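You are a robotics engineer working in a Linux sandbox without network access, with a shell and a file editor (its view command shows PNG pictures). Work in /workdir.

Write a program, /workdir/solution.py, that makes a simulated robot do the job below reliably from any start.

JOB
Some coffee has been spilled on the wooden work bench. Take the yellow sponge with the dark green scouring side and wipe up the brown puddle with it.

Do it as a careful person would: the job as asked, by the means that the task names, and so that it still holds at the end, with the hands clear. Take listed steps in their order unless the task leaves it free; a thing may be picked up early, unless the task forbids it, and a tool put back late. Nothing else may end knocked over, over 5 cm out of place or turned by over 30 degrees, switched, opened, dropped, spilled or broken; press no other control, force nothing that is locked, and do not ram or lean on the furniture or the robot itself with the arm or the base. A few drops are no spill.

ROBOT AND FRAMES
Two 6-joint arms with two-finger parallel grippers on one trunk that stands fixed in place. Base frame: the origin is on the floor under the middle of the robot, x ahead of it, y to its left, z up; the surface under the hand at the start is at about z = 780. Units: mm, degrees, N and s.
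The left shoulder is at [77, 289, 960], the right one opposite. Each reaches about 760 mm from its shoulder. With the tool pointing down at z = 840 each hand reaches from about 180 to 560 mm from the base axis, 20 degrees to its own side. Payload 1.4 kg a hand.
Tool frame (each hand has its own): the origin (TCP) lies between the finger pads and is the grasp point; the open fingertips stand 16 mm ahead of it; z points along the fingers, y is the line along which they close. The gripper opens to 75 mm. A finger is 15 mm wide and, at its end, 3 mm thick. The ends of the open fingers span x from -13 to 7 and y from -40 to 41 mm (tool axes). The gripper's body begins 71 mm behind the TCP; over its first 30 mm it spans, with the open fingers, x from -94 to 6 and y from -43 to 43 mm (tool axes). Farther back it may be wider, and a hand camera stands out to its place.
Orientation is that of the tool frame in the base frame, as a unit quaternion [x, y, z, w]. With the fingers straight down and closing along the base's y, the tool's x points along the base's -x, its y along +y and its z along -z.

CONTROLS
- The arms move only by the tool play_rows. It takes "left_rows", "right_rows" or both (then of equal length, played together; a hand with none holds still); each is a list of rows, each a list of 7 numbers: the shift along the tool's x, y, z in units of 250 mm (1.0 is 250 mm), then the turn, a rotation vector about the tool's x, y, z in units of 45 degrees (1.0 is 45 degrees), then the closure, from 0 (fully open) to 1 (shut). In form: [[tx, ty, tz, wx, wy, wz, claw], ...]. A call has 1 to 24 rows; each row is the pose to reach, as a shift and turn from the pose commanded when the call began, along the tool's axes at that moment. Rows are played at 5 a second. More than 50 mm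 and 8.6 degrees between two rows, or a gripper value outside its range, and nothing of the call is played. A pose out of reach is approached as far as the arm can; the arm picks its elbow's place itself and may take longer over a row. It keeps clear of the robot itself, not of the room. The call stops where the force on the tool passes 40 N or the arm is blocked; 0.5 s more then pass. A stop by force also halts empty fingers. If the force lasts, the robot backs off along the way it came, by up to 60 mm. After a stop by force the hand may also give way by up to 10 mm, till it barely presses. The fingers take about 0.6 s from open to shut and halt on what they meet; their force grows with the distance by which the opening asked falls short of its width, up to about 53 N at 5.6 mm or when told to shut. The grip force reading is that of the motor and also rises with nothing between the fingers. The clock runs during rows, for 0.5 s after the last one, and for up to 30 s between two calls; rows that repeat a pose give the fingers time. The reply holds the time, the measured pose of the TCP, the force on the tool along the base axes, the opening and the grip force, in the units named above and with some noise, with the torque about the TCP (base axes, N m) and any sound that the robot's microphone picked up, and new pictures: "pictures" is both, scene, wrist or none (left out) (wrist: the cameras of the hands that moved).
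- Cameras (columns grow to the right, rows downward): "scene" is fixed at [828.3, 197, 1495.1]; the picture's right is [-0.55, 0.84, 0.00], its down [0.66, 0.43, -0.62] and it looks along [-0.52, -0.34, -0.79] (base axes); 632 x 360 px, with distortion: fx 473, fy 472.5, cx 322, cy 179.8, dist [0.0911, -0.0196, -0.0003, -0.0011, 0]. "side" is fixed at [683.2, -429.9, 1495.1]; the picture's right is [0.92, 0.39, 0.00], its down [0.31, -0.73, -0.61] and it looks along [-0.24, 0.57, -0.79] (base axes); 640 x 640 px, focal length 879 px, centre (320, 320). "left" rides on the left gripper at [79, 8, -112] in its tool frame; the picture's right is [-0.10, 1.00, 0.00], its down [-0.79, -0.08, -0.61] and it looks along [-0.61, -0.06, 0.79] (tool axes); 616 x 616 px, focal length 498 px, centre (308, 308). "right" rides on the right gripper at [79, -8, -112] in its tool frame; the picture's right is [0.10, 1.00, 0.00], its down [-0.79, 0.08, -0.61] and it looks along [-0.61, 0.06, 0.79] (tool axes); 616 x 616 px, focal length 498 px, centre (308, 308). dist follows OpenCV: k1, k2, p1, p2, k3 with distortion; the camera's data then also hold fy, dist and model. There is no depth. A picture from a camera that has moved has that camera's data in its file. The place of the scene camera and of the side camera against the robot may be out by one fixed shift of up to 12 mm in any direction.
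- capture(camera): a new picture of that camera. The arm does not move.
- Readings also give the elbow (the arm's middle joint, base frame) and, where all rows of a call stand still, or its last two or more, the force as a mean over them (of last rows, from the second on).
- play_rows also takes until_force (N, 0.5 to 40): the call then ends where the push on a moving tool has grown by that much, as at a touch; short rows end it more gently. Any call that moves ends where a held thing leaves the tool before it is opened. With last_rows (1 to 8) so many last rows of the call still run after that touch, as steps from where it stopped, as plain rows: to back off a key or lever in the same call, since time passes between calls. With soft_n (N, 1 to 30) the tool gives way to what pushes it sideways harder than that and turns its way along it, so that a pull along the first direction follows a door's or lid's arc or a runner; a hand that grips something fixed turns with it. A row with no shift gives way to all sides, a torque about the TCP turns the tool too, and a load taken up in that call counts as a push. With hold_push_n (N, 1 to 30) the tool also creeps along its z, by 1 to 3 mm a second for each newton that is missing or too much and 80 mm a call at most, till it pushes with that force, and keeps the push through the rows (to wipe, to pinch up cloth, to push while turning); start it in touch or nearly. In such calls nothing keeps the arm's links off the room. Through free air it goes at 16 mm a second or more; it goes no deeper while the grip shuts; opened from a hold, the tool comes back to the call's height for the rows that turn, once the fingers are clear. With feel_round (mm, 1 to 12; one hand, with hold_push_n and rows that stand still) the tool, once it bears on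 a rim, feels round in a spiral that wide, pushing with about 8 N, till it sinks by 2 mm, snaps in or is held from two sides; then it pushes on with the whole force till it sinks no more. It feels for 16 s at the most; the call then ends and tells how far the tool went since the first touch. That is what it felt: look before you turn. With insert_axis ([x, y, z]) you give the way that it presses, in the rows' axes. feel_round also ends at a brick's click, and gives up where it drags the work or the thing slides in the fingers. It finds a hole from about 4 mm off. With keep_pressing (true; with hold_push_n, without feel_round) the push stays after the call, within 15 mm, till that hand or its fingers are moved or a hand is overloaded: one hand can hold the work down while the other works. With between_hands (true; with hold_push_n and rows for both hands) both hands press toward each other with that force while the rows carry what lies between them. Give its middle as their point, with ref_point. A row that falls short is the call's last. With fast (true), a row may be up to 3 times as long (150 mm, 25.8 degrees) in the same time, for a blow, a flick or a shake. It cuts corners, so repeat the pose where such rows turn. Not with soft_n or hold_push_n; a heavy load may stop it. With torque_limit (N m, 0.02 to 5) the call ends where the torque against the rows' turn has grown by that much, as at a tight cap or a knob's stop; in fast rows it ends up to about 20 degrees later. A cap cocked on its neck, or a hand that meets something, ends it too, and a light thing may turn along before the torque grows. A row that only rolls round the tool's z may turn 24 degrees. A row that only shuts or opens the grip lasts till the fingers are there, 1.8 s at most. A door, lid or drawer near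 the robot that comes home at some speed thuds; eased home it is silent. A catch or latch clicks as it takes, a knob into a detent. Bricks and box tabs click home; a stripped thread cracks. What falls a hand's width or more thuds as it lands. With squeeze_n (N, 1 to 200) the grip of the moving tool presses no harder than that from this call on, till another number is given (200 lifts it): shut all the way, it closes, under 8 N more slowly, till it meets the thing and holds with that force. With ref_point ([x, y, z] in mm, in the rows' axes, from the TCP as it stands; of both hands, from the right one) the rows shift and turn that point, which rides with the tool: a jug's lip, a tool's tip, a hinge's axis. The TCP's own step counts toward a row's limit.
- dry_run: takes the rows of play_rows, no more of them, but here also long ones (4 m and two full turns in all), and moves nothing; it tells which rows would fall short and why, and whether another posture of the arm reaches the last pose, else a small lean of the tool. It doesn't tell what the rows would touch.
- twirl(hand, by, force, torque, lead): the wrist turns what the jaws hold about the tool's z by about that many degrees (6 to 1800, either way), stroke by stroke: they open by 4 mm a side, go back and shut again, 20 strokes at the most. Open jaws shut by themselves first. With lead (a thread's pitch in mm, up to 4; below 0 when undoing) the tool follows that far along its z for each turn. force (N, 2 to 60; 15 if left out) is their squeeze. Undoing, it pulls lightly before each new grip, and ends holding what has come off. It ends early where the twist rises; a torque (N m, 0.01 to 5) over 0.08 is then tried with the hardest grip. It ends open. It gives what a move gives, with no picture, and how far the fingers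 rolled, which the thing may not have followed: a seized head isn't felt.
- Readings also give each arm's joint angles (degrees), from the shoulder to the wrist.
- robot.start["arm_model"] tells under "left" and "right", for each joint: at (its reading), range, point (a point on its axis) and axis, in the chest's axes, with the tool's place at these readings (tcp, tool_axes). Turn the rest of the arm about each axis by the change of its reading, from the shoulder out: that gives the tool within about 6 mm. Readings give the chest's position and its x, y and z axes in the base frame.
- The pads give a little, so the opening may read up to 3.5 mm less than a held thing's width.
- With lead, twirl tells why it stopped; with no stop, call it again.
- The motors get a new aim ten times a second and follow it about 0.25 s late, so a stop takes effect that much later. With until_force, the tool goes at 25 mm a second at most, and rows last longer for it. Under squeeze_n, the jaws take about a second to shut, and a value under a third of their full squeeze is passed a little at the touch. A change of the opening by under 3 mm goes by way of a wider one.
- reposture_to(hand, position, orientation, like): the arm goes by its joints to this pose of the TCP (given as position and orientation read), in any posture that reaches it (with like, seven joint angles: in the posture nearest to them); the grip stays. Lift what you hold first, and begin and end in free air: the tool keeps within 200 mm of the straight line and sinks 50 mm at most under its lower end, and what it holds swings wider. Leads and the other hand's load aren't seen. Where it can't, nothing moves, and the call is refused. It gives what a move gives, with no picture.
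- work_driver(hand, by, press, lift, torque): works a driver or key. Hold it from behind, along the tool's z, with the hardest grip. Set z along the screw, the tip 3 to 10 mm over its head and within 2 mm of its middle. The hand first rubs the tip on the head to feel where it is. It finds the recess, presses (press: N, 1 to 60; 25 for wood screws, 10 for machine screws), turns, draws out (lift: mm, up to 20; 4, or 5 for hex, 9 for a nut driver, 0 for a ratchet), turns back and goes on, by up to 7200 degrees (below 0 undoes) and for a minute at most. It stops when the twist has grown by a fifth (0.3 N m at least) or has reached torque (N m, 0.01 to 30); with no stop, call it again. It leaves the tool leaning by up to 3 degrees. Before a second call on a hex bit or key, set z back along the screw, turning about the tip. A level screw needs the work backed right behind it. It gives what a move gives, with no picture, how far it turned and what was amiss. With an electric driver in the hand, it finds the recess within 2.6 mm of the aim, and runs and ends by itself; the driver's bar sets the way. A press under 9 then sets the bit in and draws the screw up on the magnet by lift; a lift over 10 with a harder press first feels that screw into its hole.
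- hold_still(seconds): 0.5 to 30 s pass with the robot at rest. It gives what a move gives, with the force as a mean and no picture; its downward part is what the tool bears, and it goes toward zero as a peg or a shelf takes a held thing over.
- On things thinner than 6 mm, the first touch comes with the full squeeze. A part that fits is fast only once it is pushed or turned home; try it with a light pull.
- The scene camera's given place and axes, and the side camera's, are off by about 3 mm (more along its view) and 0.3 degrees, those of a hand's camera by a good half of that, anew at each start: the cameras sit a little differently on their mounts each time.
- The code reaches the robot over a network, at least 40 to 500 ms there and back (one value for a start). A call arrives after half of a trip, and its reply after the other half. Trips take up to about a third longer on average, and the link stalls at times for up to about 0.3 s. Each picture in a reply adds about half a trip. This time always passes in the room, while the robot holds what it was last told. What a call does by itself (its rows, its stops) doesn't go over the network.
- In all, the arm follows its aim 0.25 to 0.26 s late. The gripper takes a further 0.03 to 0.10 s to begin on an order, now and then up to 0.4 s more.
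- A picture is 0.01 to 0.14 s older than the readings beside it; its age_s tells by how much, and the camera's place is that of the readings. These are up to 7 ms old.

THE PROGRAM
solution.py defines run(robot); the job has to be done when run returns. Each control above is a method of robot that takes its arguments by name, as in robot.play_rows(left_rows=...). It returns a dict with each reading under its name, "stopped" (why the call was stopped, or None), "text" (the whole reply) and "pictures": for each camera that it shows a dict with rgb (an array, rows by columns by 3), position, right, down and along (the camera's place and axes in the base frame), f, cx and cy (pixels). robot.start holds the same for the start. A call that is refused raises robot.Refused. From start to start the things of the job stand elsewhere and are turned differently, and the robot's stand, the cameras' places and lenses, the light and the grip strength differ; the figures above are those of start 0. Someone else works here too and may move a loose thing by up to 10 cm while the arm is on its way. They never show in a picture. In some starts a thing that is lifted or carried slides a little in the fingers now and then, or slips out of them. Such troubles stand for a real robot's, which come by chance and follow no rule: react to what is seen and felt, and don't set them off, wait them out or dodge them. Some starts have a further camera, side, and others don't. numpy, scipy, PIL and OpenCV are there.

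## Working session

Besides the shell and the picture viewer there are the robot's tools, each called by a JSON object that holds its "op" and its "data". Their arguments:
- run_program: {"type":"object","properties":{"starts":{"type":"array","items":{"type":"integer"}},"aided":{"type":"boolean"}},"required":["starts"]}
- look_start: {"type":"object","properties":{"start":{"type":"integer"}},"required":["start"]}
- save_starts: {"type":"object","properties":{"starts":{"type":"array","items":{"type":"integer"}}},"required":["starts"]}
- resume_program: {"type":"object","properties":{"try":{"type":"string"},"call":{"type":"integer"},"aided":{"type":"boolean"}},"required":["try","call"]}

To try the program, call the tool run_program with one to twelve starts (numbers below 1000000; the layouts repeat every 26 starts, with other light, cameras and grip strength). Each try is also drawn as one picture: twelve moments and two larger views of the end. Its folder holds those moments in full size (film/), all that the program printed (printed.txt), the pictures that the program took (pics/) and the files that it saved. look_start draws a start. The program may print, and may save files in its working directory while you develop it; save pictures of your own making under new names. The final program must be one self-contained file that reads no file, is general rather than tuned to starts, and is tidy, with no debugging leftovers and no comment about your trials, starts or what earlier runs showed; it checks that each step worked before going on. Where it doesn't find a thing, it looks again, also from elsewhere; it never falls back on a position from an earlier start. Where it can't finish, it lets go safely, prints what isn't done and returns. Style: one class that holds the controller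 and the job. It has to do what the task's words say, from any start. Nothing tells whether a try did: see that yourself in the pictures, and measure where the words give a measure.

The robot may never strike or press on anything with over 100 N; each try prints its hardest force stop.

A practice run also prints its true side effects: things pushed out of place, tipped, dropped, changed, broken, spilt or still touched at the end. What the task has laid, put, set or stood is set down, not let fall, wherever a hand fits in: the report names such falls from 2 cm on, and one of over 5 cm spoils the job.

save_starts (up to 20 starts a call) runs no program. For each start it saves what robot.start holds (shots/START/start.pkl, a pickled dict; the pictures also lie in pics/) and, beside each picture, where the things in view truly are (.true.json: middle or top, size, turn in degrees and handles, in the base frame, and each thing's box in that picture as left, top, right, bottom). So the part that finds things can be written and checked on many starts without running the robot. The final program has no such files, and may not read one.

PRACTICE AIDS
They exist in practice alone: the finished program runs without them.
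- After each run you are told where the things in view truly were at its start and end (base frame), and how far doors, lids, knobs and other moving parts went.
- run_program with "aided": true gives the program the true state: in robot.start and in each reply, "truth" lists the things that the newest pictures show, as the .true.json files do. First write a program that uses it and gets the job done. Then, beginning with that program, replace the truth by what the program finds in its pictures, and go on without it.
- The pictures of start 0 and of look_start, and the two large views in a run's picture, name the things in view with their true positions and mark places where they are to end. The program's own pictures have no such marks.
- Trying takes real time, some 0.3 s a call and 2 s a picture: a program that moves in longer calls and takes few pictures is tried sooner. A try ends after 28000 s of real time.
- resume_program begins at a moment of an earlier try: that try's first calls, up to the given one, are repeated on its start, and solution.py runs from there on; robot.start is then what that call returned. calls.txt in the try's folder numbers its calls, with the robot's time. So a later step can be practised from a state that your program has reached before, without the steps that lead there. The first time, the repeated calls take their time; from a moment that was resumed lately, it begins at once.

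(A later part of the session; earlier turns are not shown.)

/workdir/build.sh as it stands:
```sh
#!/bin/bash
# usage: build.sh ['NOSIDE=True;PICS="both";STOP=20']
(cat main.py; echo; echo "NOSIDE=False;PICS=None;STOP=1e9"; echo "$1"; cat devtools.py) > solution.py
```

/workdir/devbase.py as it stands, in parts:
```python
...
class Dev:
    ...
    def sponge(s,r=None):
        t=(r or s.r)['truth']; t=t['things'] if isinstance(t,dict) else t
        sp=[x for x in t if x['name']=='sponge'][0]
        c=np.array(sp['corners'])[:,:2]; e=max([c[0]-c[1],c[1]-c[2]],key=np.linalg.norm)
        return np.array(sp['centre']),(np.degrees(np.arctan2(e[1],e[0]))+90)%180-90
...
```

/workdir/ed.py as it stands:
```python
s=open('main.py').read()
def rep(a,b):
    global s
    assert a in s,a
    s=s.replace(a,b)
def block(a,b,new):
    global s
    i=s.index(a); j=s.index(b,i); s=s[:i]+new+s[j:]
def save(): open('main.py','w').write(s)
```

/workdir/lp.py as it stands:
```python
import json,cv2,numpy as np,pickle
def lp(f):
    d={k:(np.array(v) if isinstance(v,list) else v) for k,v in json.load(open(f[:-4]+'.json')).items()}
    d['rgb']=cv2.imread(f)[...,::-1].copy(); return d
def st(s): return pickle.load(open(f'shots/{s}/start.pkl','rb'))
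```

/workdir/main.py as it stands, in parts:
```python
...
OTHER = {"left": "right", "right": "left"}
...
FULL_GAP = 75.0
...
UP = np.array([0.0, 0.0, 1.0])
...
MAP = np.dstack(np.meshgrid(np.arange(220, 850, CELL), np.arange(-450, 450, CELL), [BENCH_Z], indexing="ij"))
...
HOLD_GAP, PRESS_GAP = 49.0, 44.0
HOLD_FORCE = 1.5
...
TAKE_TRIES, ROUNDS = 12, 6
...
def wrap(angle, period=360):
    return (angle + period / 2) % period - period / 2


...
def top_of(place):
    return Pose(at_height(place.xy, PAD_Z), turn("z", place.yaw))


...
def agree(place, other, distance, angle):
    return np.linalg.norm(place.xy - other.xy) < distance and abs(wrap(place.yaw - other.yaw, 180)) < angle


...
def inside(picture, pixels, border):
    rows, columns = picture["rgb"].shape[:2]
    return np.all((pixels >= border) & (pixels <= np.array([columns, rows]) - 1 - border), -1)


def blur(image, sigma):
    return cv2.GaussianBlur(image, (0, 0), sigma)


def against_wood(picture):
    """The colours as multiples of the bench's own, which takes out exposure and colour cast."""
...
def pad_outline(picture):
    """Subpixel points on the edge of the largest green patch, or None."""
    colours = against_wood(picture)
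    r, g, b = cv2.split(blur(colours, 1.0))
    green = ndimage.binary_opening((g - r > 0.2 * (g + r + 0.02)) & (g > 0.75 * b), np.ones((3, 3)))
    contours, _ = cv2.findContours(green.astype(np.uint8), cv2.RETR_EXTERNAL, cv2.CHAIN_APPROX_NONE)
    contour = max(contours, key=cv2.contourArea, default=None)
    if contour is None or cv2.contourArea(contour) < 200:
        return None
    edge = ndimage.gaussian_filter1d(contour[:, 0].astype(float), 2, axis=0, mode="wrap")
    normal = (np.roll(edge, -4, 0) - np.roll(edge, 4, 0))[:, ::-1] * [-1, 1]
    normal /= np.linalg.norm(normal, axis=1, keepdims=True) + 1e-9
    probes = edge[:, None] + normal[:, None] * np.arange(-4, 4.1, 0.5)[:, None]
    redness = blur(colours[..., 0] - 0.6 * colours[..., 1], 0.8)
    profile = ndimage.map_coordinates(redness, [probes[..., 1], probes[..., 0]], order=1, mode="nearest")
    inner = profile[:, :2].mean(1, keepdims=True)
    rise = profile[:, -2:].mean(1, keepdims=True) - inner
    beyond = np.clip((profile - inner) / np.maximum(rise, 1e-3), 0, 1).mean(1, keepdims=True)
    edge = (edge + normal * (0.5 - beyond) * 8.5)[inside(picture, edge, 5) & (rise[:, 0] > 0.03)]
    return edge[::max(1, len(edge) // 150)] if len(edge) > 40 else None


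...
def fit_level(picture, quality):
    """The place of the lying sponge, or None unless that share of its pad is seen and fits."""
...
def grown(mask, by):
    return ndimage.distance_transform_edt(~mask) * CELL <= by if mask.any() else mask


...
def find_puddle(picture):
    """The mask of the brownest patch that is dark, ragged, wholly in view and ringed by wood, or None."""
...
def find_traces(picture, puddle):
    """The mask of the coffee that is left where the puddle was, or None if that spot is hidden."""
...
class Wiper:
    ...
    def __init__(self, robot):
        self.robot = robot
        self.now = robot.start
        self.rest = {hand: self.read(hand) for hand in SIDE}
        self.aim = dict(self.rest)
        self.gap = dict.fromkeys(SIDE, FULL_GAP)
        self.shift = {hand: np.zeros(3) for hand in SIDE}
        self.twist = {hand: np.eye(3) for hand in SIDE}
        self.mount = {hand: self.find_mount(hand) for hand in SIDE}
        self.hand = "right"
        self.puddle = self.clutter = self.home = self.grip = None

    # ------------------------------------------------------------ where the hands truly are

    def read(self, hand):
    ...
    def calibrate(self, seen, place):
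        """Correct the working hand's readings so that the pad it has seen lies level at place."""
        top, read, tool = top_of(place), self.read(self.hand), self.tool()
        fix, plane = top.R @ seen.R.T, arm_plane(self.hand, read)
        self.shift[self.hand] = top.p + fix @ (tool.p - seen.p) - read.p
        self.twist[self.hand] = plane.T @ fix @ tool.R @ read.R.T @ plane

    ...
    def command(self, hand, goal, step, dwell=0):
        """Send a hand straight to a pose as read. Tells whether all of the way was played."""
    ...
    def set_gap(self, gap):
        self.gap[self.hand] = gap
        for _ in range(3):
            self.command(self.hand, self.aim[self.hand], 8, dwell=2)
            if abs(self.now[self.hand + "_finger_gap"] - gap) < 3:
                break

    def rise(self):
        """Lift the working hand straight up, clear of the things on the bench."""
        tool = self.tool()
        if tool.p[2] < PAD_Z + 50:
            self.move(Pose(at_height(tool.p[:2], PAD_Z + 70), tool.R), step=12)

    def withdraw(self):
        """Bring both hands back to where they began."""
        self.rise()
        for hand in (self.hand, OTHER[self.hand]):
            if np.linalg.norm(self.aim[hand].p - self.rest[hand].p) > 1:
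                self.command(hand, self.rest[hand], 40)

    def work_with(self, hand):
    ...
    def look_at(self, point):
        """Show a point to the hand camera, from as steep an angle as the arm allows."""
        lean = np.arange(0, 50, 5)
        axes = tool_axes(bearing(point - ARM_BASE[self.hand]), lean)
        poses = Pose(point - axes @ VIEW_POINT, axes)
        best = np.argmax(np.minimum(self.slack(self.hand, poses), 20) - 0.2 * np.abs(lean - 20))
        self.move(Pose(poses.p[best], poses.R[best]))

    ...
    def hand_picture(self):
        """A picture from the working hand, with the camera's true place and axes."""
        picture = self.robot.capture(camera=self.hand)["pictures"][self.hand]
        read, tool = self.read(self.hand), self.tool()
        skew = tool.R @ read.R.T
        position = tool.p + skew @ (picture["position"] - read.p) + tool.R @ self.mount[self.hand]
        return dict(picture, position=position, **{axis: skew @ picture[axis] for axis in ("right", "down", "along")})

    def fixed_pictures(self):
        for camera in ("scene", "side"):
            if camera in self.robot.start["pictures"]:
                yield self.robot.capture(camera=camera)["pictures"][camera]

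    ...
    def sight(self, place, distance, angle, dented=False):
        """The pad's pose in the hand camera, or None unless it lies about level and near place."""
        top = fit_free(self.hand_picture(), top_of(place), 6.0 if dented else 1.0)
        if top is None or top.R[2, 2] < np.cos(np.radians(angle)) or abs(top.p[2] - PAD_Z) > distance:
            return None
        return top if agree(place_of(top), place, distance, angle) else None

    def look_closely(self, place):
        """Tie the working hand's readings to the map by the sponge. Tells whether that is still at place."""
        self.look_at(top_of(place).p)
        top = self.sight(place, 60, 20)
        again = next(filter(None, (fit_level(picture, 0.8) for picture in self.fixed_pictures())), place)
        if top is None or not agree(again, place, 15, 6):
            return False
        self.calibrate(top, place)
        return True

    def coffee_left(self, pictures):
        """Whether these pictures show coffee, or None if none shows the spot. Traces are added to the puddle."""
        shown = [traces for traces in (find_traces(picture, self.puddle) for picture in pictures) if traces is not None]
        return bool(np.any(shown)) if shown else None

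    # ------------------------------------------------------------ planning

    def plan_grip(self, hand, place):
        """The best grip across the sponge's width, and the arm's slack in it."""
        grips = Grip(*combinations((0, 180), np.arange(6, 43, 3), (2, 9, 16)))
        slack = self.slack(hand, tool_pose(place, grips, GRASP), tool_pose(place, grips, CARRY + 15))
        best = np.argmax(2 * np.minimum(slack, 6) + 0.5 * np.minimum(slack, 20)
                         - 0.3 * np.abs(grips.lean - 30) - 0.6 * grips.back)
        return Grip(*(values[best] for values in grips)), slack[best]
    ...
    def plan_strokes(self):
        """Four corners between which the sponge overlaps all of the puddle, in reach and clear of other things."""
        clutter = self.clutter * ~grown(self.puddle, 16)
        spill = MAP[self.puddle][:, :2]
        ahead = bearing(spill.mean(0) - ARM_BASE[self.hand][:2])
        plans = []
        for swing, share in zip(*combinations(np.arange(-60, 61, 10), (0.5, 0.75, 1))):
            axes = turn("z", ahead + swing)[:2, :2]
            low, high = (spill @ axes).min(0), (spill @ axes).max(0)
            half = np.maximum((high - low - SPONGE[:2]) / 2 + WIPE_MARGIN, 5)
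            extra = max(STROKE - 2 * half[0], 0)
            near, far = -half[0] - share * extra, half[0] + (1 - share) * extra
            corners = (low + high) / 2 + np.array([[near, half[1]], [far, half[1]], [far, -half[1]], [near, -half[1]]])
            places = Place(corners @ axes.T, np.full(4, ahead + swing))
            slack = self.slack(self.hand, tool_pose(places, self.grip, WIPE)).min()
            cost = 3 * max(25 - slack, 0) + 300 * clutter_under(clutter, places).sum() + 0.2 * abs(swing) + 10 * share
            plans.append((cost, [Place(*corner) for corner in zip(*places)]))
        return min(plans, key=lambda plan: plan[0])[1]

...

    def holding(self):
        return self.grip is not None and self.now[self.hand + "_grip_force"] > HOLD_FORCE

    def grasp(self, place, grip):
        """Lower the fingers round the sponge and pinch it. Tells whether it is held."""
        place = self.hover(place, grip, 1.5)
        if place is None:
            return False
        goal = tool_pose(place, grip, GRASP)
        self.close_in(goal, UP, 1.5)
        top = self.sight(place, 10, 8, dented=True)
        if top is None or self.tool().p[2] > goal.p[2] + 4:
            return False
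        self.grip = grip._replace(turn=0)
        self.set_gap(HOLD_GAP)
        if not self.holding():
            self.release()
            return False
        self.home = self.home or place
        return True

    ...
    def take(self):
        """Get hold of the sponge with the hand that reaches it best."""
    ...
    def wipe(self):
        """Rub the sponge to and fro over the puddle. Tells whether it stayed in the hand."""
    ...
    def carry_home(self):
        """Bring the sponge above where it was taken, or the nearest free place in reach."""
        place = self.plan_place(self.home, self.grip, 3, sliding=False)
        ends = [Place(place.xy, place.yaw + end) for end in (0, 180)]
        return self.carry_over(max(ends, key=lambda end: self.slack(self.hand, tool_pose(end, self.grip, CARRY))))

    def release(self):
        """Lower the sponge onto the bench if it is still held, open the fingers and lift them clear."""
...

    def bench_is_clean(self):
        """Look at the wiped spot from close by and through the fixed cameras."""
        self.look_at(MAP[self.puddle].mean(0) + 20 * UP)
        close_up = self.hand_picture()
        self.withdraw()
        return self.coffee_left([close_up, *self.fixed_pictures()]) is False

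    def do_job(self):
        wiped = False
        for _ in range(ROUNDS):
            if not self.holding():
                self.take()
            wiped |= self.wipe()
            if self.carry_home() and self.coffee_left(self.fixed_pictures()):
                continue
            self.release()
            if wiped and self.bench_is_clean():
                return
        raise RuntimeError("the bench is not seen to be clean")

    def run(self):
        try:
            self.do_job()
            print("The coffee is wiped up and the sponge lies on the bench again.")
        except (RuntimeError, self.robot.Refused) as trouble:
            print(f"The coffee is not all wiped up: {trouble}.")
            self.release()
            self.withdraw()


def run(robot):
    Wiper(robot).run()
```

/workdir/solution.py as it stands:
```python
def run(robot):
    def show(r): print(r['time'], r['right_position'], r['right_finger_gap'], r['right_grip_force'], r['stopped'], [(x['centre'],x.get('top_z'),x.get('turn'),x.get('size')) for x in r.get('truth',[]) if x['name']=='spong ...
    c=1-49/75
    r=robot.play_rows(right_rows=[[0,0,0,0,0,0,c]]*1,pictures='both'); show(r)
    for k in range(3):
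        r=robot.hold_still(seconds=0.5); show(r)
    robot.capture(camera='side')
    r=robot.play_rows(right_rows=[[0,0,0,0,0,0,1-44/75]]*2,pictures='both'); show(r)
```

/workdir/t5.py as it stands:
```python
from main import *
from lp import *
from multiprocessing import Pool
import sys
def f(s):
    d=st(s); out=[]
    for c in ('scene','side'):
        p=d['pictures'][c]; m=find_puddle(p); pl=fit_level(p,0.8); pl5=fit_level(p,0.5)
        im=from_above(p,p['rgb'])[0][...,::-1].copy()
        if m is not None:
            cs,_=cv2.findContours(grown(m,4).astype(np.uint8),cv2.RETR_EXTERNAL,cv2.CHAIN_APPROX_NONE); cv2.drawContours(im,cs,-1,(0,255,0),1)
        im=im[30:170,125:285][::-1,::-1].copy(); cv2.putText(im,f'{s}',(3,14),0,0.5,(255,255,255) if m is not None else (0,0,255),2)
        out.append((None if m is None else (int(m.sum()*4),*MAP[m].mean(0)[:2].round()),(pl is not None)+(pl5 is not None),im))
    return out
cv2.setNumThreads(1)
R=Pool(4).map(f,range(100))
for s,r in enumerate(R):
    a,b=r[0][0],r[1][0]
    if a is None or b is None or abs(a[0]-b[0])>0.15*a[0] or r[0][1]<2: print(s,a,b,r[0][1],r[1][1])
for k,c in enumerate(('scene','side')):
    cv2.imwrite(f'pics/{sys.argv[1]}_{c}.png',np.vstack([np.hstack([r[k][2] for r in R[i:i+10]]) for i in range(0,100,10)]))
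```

View /workdir/pics/u2_scene.png

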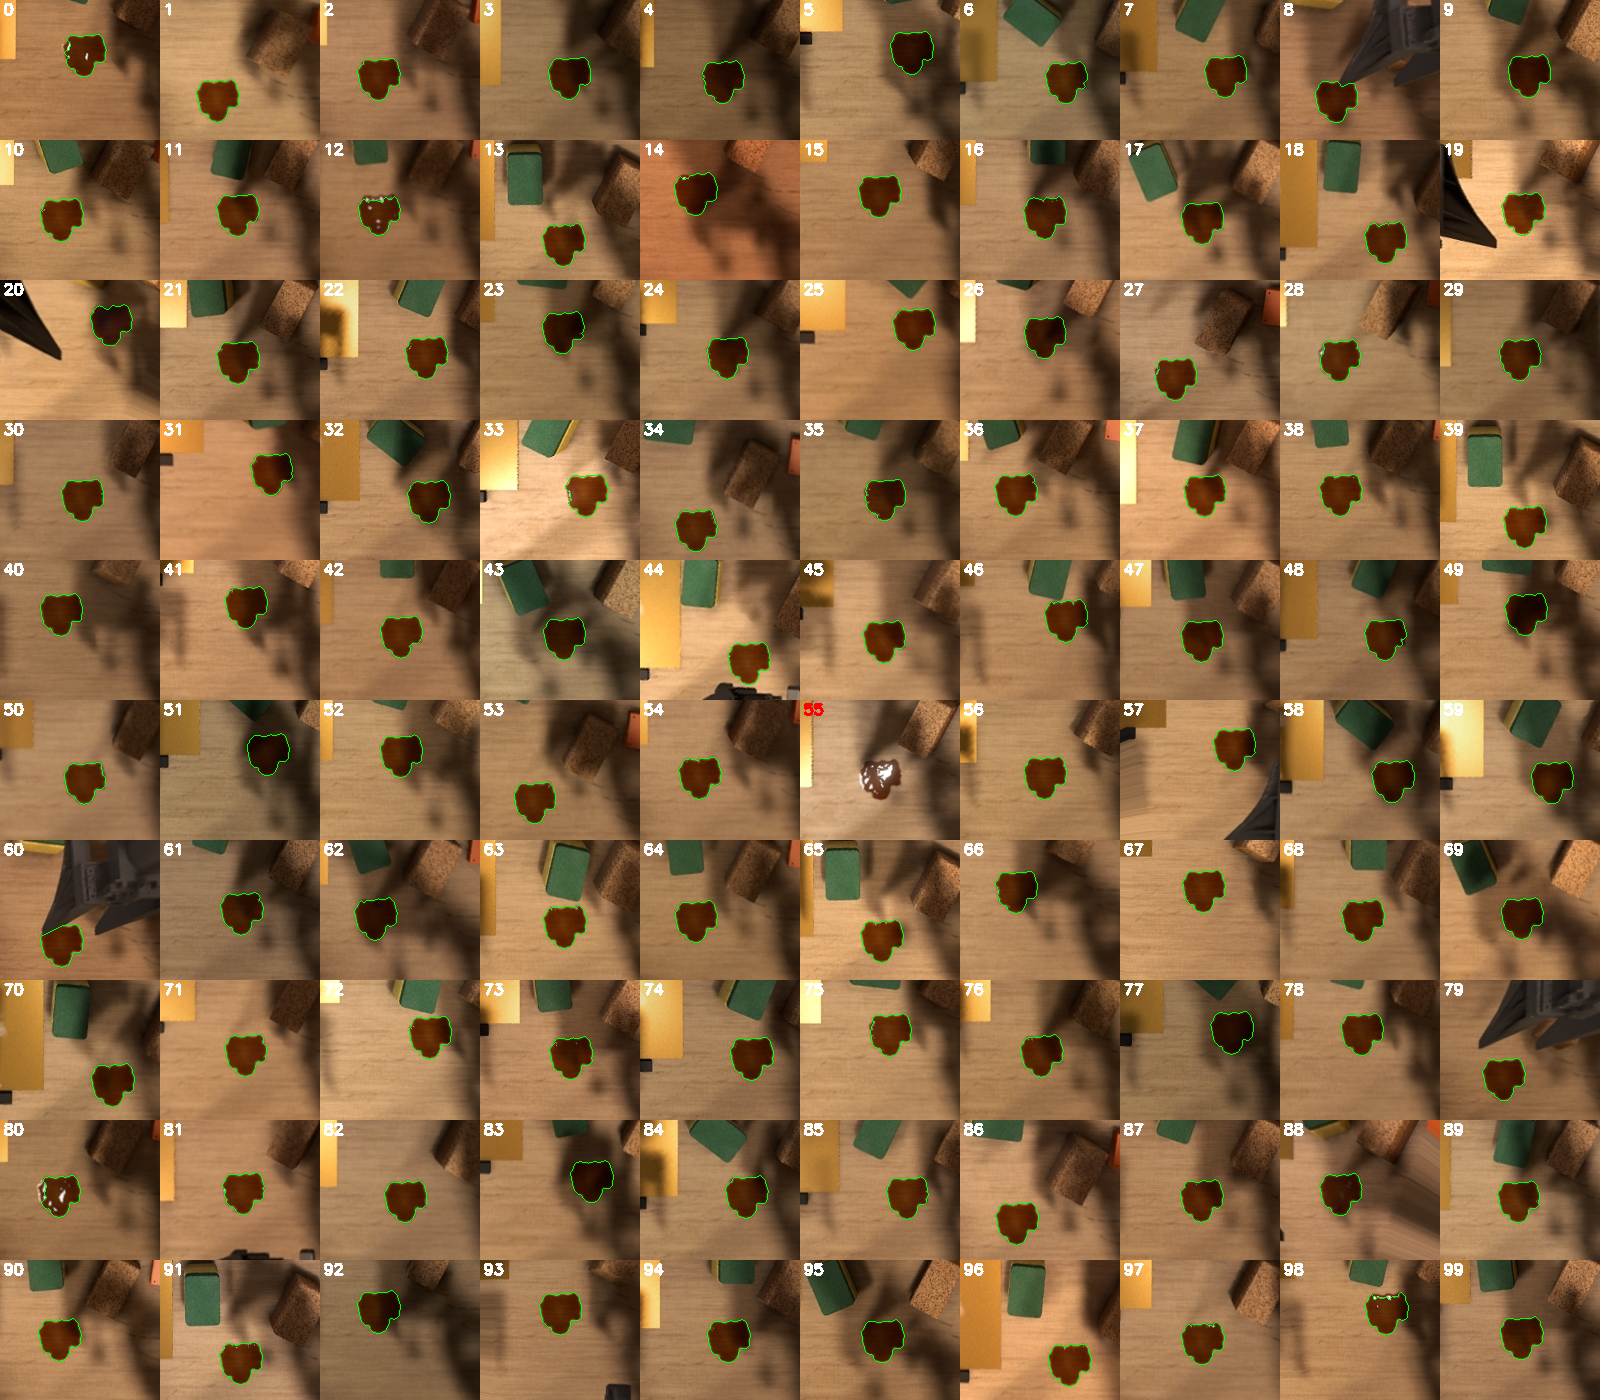

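View /workdir/pics/u2_side.png

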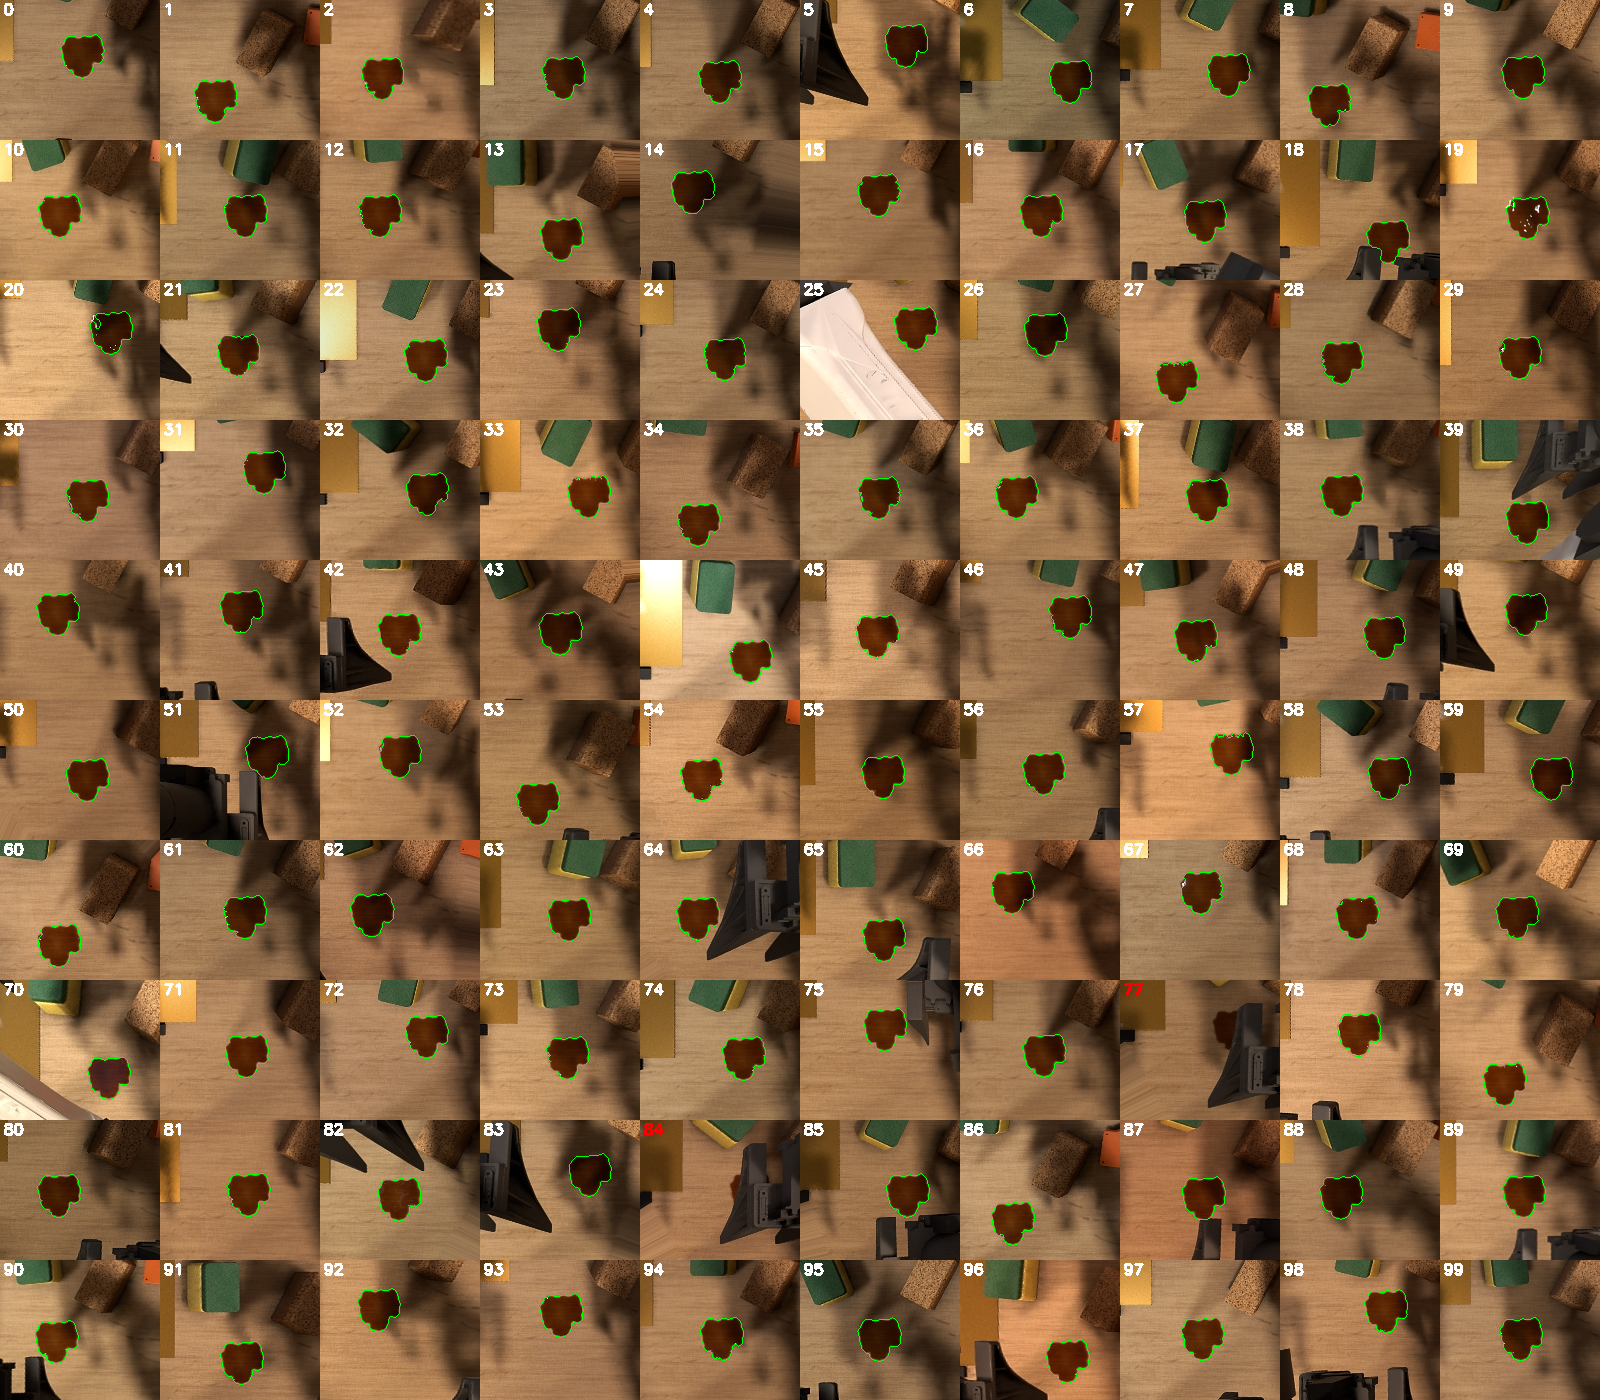

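```bash
cd /workdir && cat > t6.py <<'EOF'
import main,inspect,glob,sys
from main import *
from lp import *
src=inspect.getsource(pad_outline).replace("    edge = (edge + normal","    return inside(picture,edge,5),rise[:,0],inner[:,0],g[green].mean()\n    edge = (edge + normal")
exec(src)
R=[]
for f in sorted(glob.glob('runs/01[0-2]*/pics/*_left.png')+glob.glob('runs/01[0-2]*/pics/*_right.png')):
    if '/000_' in f: continue
    o=pad_outline(lp(f))
    if o is None or o[0].sum()<300: continue
    i,r,n,g=o; R.append((np.mean(r[i]>0.03).round(2),f,np.percentile(r[i],[2,10,30,50,90]).round(3),np.median(n[i]).round(3),g.round(3),np.mean(r[i]>0.06*g).round(2),np.mean(r[i]>0.1*g).round(2)))
R.sort(key=lambda r:r[0])
for r in R[:14]+R[14::14]: print(*r)
EOF
python t6.py
```

```text
0.38 runs/011_start15/pics/018_right.png [0.    0.004 0.009 0.014 0.221] 0.004 0.25 0.49 0.41
0.39 runs/011_start15/pics/021_right.png [0.001 0.003 0.008 0.014 0.198] 0.003 0.229 0.5 0.41
0.43 runs/011_start15/pics/025_right.png [0.001 0.004 0.009 0.015 0.202] 0.003 0.238 0.51 0.44
0.44 runs/011_start15/pics/028_right.png [0.002 0.005 0.009 0.014 0.188] 0.003 0.242 0.5 0.45
0.44 runs/011_start24/pics/054_right.png [-0.001  0.004  0.009  0.016  0.263] 0.003 0.256 0.51 0.45
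0.49 runs/011_start15/pics/053_right.png [0.001 0.004 0.009 0.022 0.282] 0.001 0.247 0.56 0.5
0.51 runs/011_start24/pics/057_right.png [0.001 0.005 0.012 0.038 0.287] 0.001 0.257 0.62 0.52
0.57 runs/011_start15/pics/049_right.png [0.    0.005 0.013 0.06  0.323] 0.003 0.284 0.63 0.58
0.6 runs/011_start15/pics/010_right.png [0.    0.006 0.015 0.095 0.343] 0.003 0.335 0.64 0.6
0.61 runs/011_start15/pics/056_right.png [0.001 0.006 0.012 0.094 0.343] -0.001 0.287 0.64 0.61
0.62 runs/011_start15/pics/043_right.png [0.003 0.006 0.018 0.192 0.345] -0.006 0.294 0.7 0.62
0.63 runs/010_start15/pics/010_right.png [0.003 0.008 0.018 0.107 0.367] 0.003 0.349 0.67 0.62
0.63 runs/011_start15/pics/045_right.png [0.002 0.006 0.014 0.2   0.358] -0.002 0.303 0.67 0.63
0.66 runs/011_start2/pics/024_right.png [0.001 0.006 0.016 0.11  0.311] -0.0 0.38 0.67 0.65
0.7 runs/011_start15/pics/008_right.png [0.002 0.007 0.031 0.142 0.278] -0.001 0.338 0.73 0.69
0.79 runs/012_start58/pics/015_right.png [0.003 0.01  0.071 0.111 0.337] -0.003 0.281 0.85 0.8
0.85 runs/010_start2/pics/014_right.png [0.005 0.016 0.07  0.109 0.259] -0.006 0.27 0.9 0.86
0.9 runs/011_start24/pics/020_right.png [0.01  0.031 0.077 0.1   0.251] -0.001 0.28 0.95 0.91
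0.94 runs/010_start24/pics/010_right.png [0.014 0.06  0.124 0.222 0.444] -0.0 0.349 0.95 0.93
0.96 runs/010_start24/pics/019_right.png [0.022 0.052 0.081 0.119 0.338] -0.007 0.264 1.0 0.97
0.97 runs/011_start24/pics/022_right.png [0.023 0.068 0.108 0.153 0.414] -0.011 0.327 0.98 0.96
0.98 runs/010_start8/pics/059_left.png [0.03  0.073 0.292 0.345 0.534] -0.036 0.499 0.98 0.95
0.99 runs/012_start53/pics/013_left.png [0.045 0.117 0.188 0.231 0.301] -0.02 0.573 0.99 0.95
1.0 runs/010_start2/pics/109_right.png [0.065 0.081 0.128 0.177 0.288] -0.01 0.319 1.0 1.0
1.0 runs/010_start23/pics/035_left.png [0.107 0.186 0.354 0.4   0.455] -0.05 0.603 1.0 1.0
1.0 runs/010_start24/pics/147_right.png [0.045 0.082 0.117 0.149 0.237] -0.01 0.294 1.0 1.0
1.0 runs/010_start8/pics/011_left.png [0.178 0.269 0.361 0.435 0.571] -0.047 0.592 1.0 1.0
1.0 runs/010_start8/pics/095_left.png [0.27  0.315 0.362 0.437 0.567] -0.051 0.564 1.0 1.0
1.0 runs/010_start8/pics/177_left.png [0.201 0.25  0.328 0.376 0.477] -0.046 0.542 1.0 1.0
1.0 runs/011_start15/pics/079_left.png [0.268 0.292 0.324 0.349 0.397] -0.041 0.661 1.0 1.0
1.0 runs/011_start8/pics/034_left.png [0.176 0.199 0.394 0.421 0.486] -0.049 0.653 1.0 1.0
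1.0 runs/012_start57/pics/015_right.png [0.069 0.081 0.109 0.137 0.293] -0.009 0.254 1.0 1.0
1.0 runs/012_start61/pics/007_left.png [0.274 0.295 0.361 0.398 0.468] -0.047 0.702 1.0 1.0
```

```bash
cd /workdir && cat > t7.py <<'EOF'
from main import *
from lp import *
import sys
rows=[]
for f in sys.argv[2:]:
    p=lp(f); c=against_wood(p); r,g,b=cv2.split(blur(c,1.0)); print(f,(p['rgb'][0,0]+1.)/c[0,0])
    a=(g-r)/(g+r+0.02); d=(g-b)/(g+b+0.02)
    cm=lambda x:cv2.applyColorMap(np.clip((x+0.5)*255,0,255).astype(np.uint8),cv2.COLORMAP_JET)
    m=np.dstack([(g>0.75*b)*160,(a>0.2)*255,0*a]).astype(np.uint8)
    rows.append(cv2.resize(np.hstack([(255*(p['rgb'][...,::-1]/255.)**0.7).astype(np.uint8),cm(a),cm(d),m]),None,fx=0.6,fy=0.6,interpolation=cv2.INTER_AREA))
cv2.imwrite(sys.argv[1],np.vstack(rows))
EOF
python t7.py pics/u3.png runs/011_start15/pics/018_right.png runs/011_start24/pics/054_right.png runs/011_start2/pics/024_right.png
```

```text
runs/011_start15/pics/018_right.png [178.00000309 130.99999646  90.00000023]
runs/011_start24/pics/054_right.png [146.99999854 114.00000453  82.00000305]
runs/011_start2/pics/024_right.png [157.99999569 112.99999829  80.99999814]
```

View /workdir/pics/u3.png

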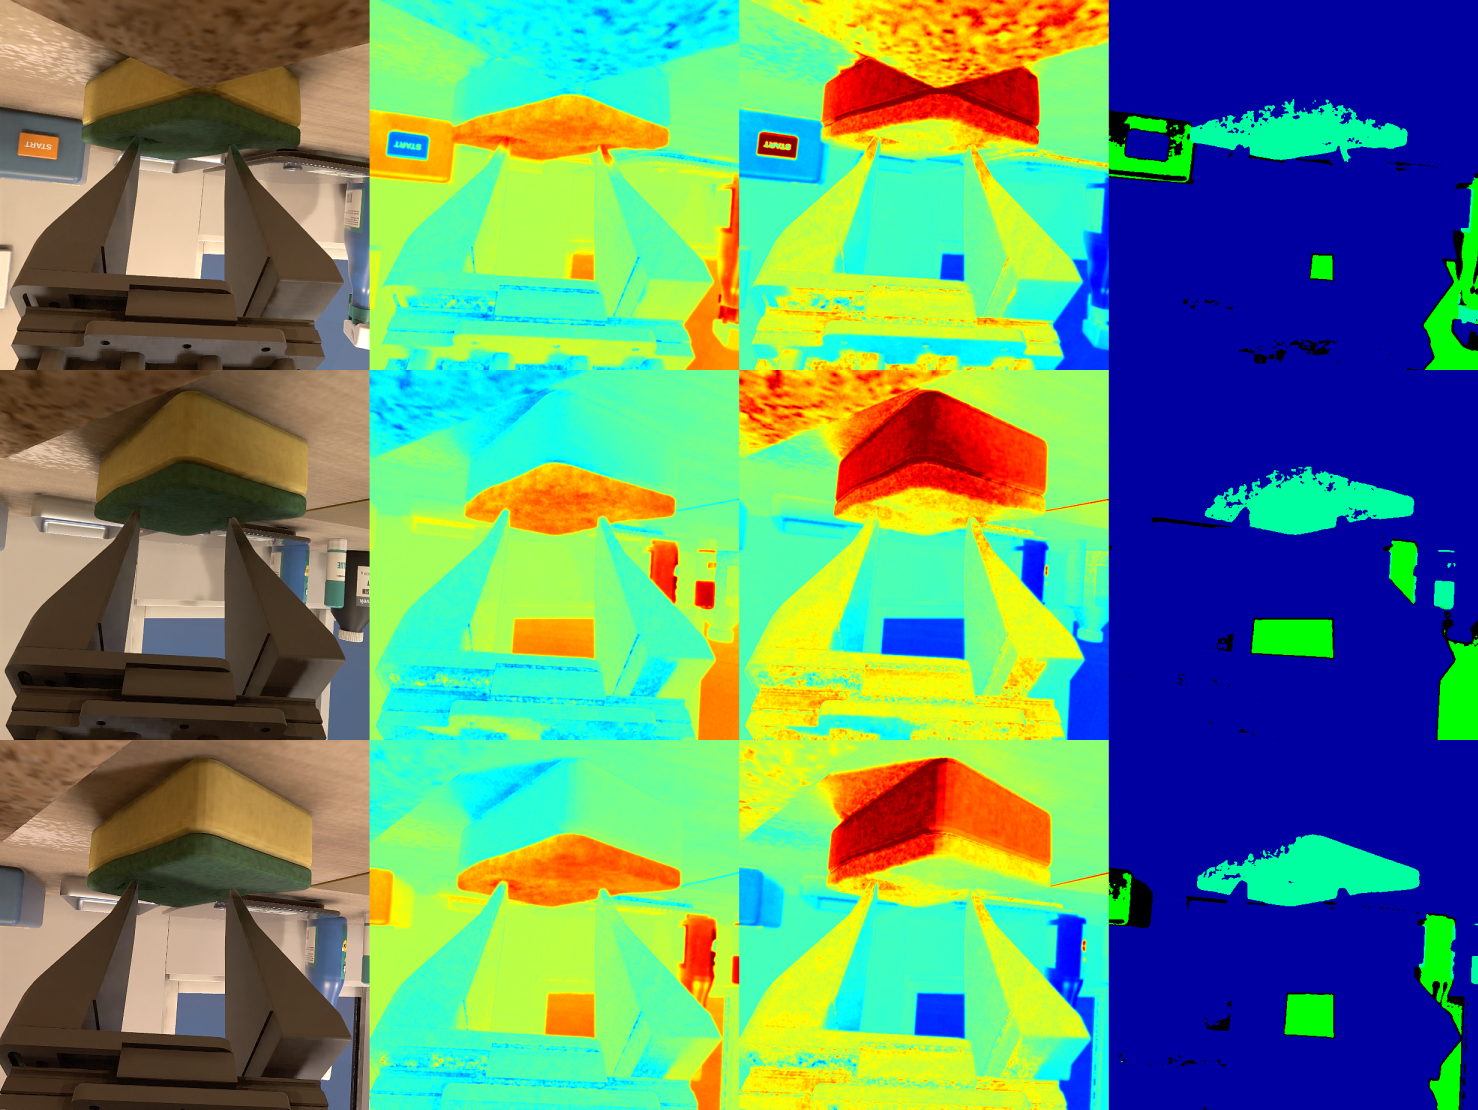

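```bash
cd /workdir && cat > e1.py <<'EOF'
from ed import *
rep("""    green = ndimage.binary_opening((g - r > 0.2 * (g + r + 0.02)) & (g > 0.75 * b), np.ones((3, 3)))
""","""    greenness = (g - r) / (g + r + 0.02) + 0.25 * (g - b) / (g + b + 0.02)
    green = ndimage.binary_opening((greenness > 0.19) & (g > 0.75 * b), np.ones((3, 3)))
""")
rep("""        self.puddle = self.clutter = self.home = self.grip = None
""","""        self.puddle = self.clutter = self.home = self.grip = None
        self.traces = np.zeros(MAP.shape[:2], bool)
        self.held = self.wiped = self.clean = False
""")
rep("""    def withdraw(self):
        \"\"\"Bring both hands back to where they began.\"\"\"
        self.rise()
        for hand in (self.hand, OTHER[self.hand]):
            if np.linalg.norm(self.aim[hand].p - self.rest[hand].p) > 1:
                self.command(hand, self.rest[hand], 40)
""","""    def retire(self, hand):
        \"\"\"Bring a hand back to where it began.\"\"\"
        if np.linalg.norm(self.aim[hand].p - self.rest[hand].p) > 1:
            self.command(hand, self.rest[hand], 40)

    def withdraw(self):
        self.rise()
        self.retire(self.hand)
        self.retire(OTHER[self.hand])
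""")
block("    def look_closely(","    # ------------------------------------------------------------ planning",'''    def puddle_close_up(self):
        self.look_at(MAP[self.puddle].mean(0) + 20 * UP)
        return self.hand_picture()

    def look_closely(self, place):
        """Tie the working hand's readings to the map by the sponge. Tells whether that is still at place.

        The hand camera also fills in what glints or the arms hid of the puddle.
        """
        self.look_at(top_of(place).p)
        top = self.sight(place, 60, 20)
        if top is None:
            return False
        before = self.shift[self.hand], self.twist[self.hand]
        self.calibrate(top, place)
        puddle = find_puddle(self.puddle_close_up())
        self.retire(self.hand)
        again = next(filter(None, (fit_level(picture, 0.5) for picture in self.fixed_pictures())), place)
        if not agree(again, place, 15, 6):
            self.shift[self.hand], self.twist[self.hand] = before
            return False
        if puddle is not None and self.puddle[puddle].any():
            self.puddle |= puddle
        return True

    def coffee_left(self, pictures):
        """Whether these pictures show coffee, or None if none shows the spot. Notes where the traces are."""
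        shown = [traces for traces in (find_traces(picture, self.puddle) for picture in pictures) if traces is not None]
        if not shown:
            return None
        self.traces = np.any(shown, axis=0)
        return bool(self.traces.any())

''')
rep("spill = MAP[self.puddle][:, :2]","spill = MAP[self.puddle | grown(self.traces, 10)][:, :2]")
block("    def holding(self):","    def grasp(",'''    def holding(self):
        """Whether the sponge is still held. The fingers can chatter on it, so a low force is read again."""
        for _ in range(3):
            if not self.held or self.now[self.hand + "_grip_force"] > HOLD_FORCE:
                return self.held
            self.now = self.robot.hold_still(seconds=0.5)
        self.held = False
        return False

''')
rep("""        self.grip = grip._replace(turn=0)
        self.set_gap(HOLD_GAP)""","""        self.grip, self.held = grip._replace(turn=0), True
        self.set_gap(HOLD_GAP)""")
rep("""        self.grip = None
        self.set_gap(FULL_GAP)""","""        self.held = False
        self.set_gap(FULL_GAP)""")
block("    def bench_is_clean(","def run(robot)",'''    def bench_is_clean(self):
        """Look at the wiped spot from close by and through the fixed cameras."""
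        close_up = self.puddle_close_up()
        self.withdraw()
        return self.coffee_left([close_up, *self.fixed_pictures()]) is False

    def do_job(self):
        for _ in range(ROUNDS):
            if not self.holding():
                self.take()
            self.wiped |= self.wipe()
            if self.carry_home() and self.coffee_left(self.fixed_pictures()):
                continue
            self.release()
            if self.wiped and self.bench_is_clean():
                return
        raise RuntimeError("the bench is not seen to be clean")

    def run(self):
        try:
            self.do_job()
            print("The coffee is wiped up and the sponge lies on the bench again.")
        except (RuntimeError, self.robot.Refused) as trouble:
            print(f"The coffee is not all wiped up: {trouble}.")
            self.release()
            self.withdraw()


''')
save()
EOF
python e1.py && OMP_NUM_THREADS=1 python t5.py u4 && cat > t8.py <<'EOF'
import main,main_v1,json,glob
from main import *
from lp import *
np.set_printoptions(precision=1,suppress=True,linewidth=250)
D=[]
for s in range(100):
    d=st(s)
    for c in ('scene','side'):
        p=d['pictures'][c]; a=fit_level(p,0.5); b=main_v1.fit_level(p,0.5)
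        T=json.load(open(f'shots/{s}/pics/000_{c}.true.json')); T=T if isinstance(T,list) else T.get('things',T)
        t=[x for x in T if x['name']=='sponge']
        if a is None or b is None or not t: print(s,c,a,b,len(t)); continue
        e=np.r_[a.xy-b.xy,wrap(a.yaw-b.yaw,180),a.xy-t[0]['centre'][:2]]; D.append(e)
        if np.abs(e[:3]).max()>0.7 or np.linalg.norm(e[3:])>20: print(s,c,e)
print(np.std(D,0),np.abs(D).max(0))
EOF
python t8.py
```

```text
12 (3740, np.float64(409.0), np.float64(1.0)) (4584, np.float64(411.0), np.float64(-2.0)) 2 2
55 None (4700, np.float64(409.0), np.float64(-47.0)) 2 2
60 (4352, np.float64(350.0), np.float64(-6.0)) (4712, np.float64(352.0), np.float64(1.0)) 1 2
77 (4604, np.float64(458.0), np.float64(-105.0)) None 2 2
80 (3912, np.float64(410.0), np.float64(-3.0)) (4672, np.float64(412.0), np.float64(1.0)) 2 2
84 (4468, np.float64(409.0), np.float64(-94.0)) None 2 2
49 side [-0.2 -0.8  0.  -4.  -6. ]
[0.1 0.1 0.1 5.5 6.2] [ 0.4  0.8  0.4 16.2 16.6]
```

```bash
cd /workdir && ./build.sh 'NOSIDE=True' && python -c "import solution"
```

```text
(no output)
```

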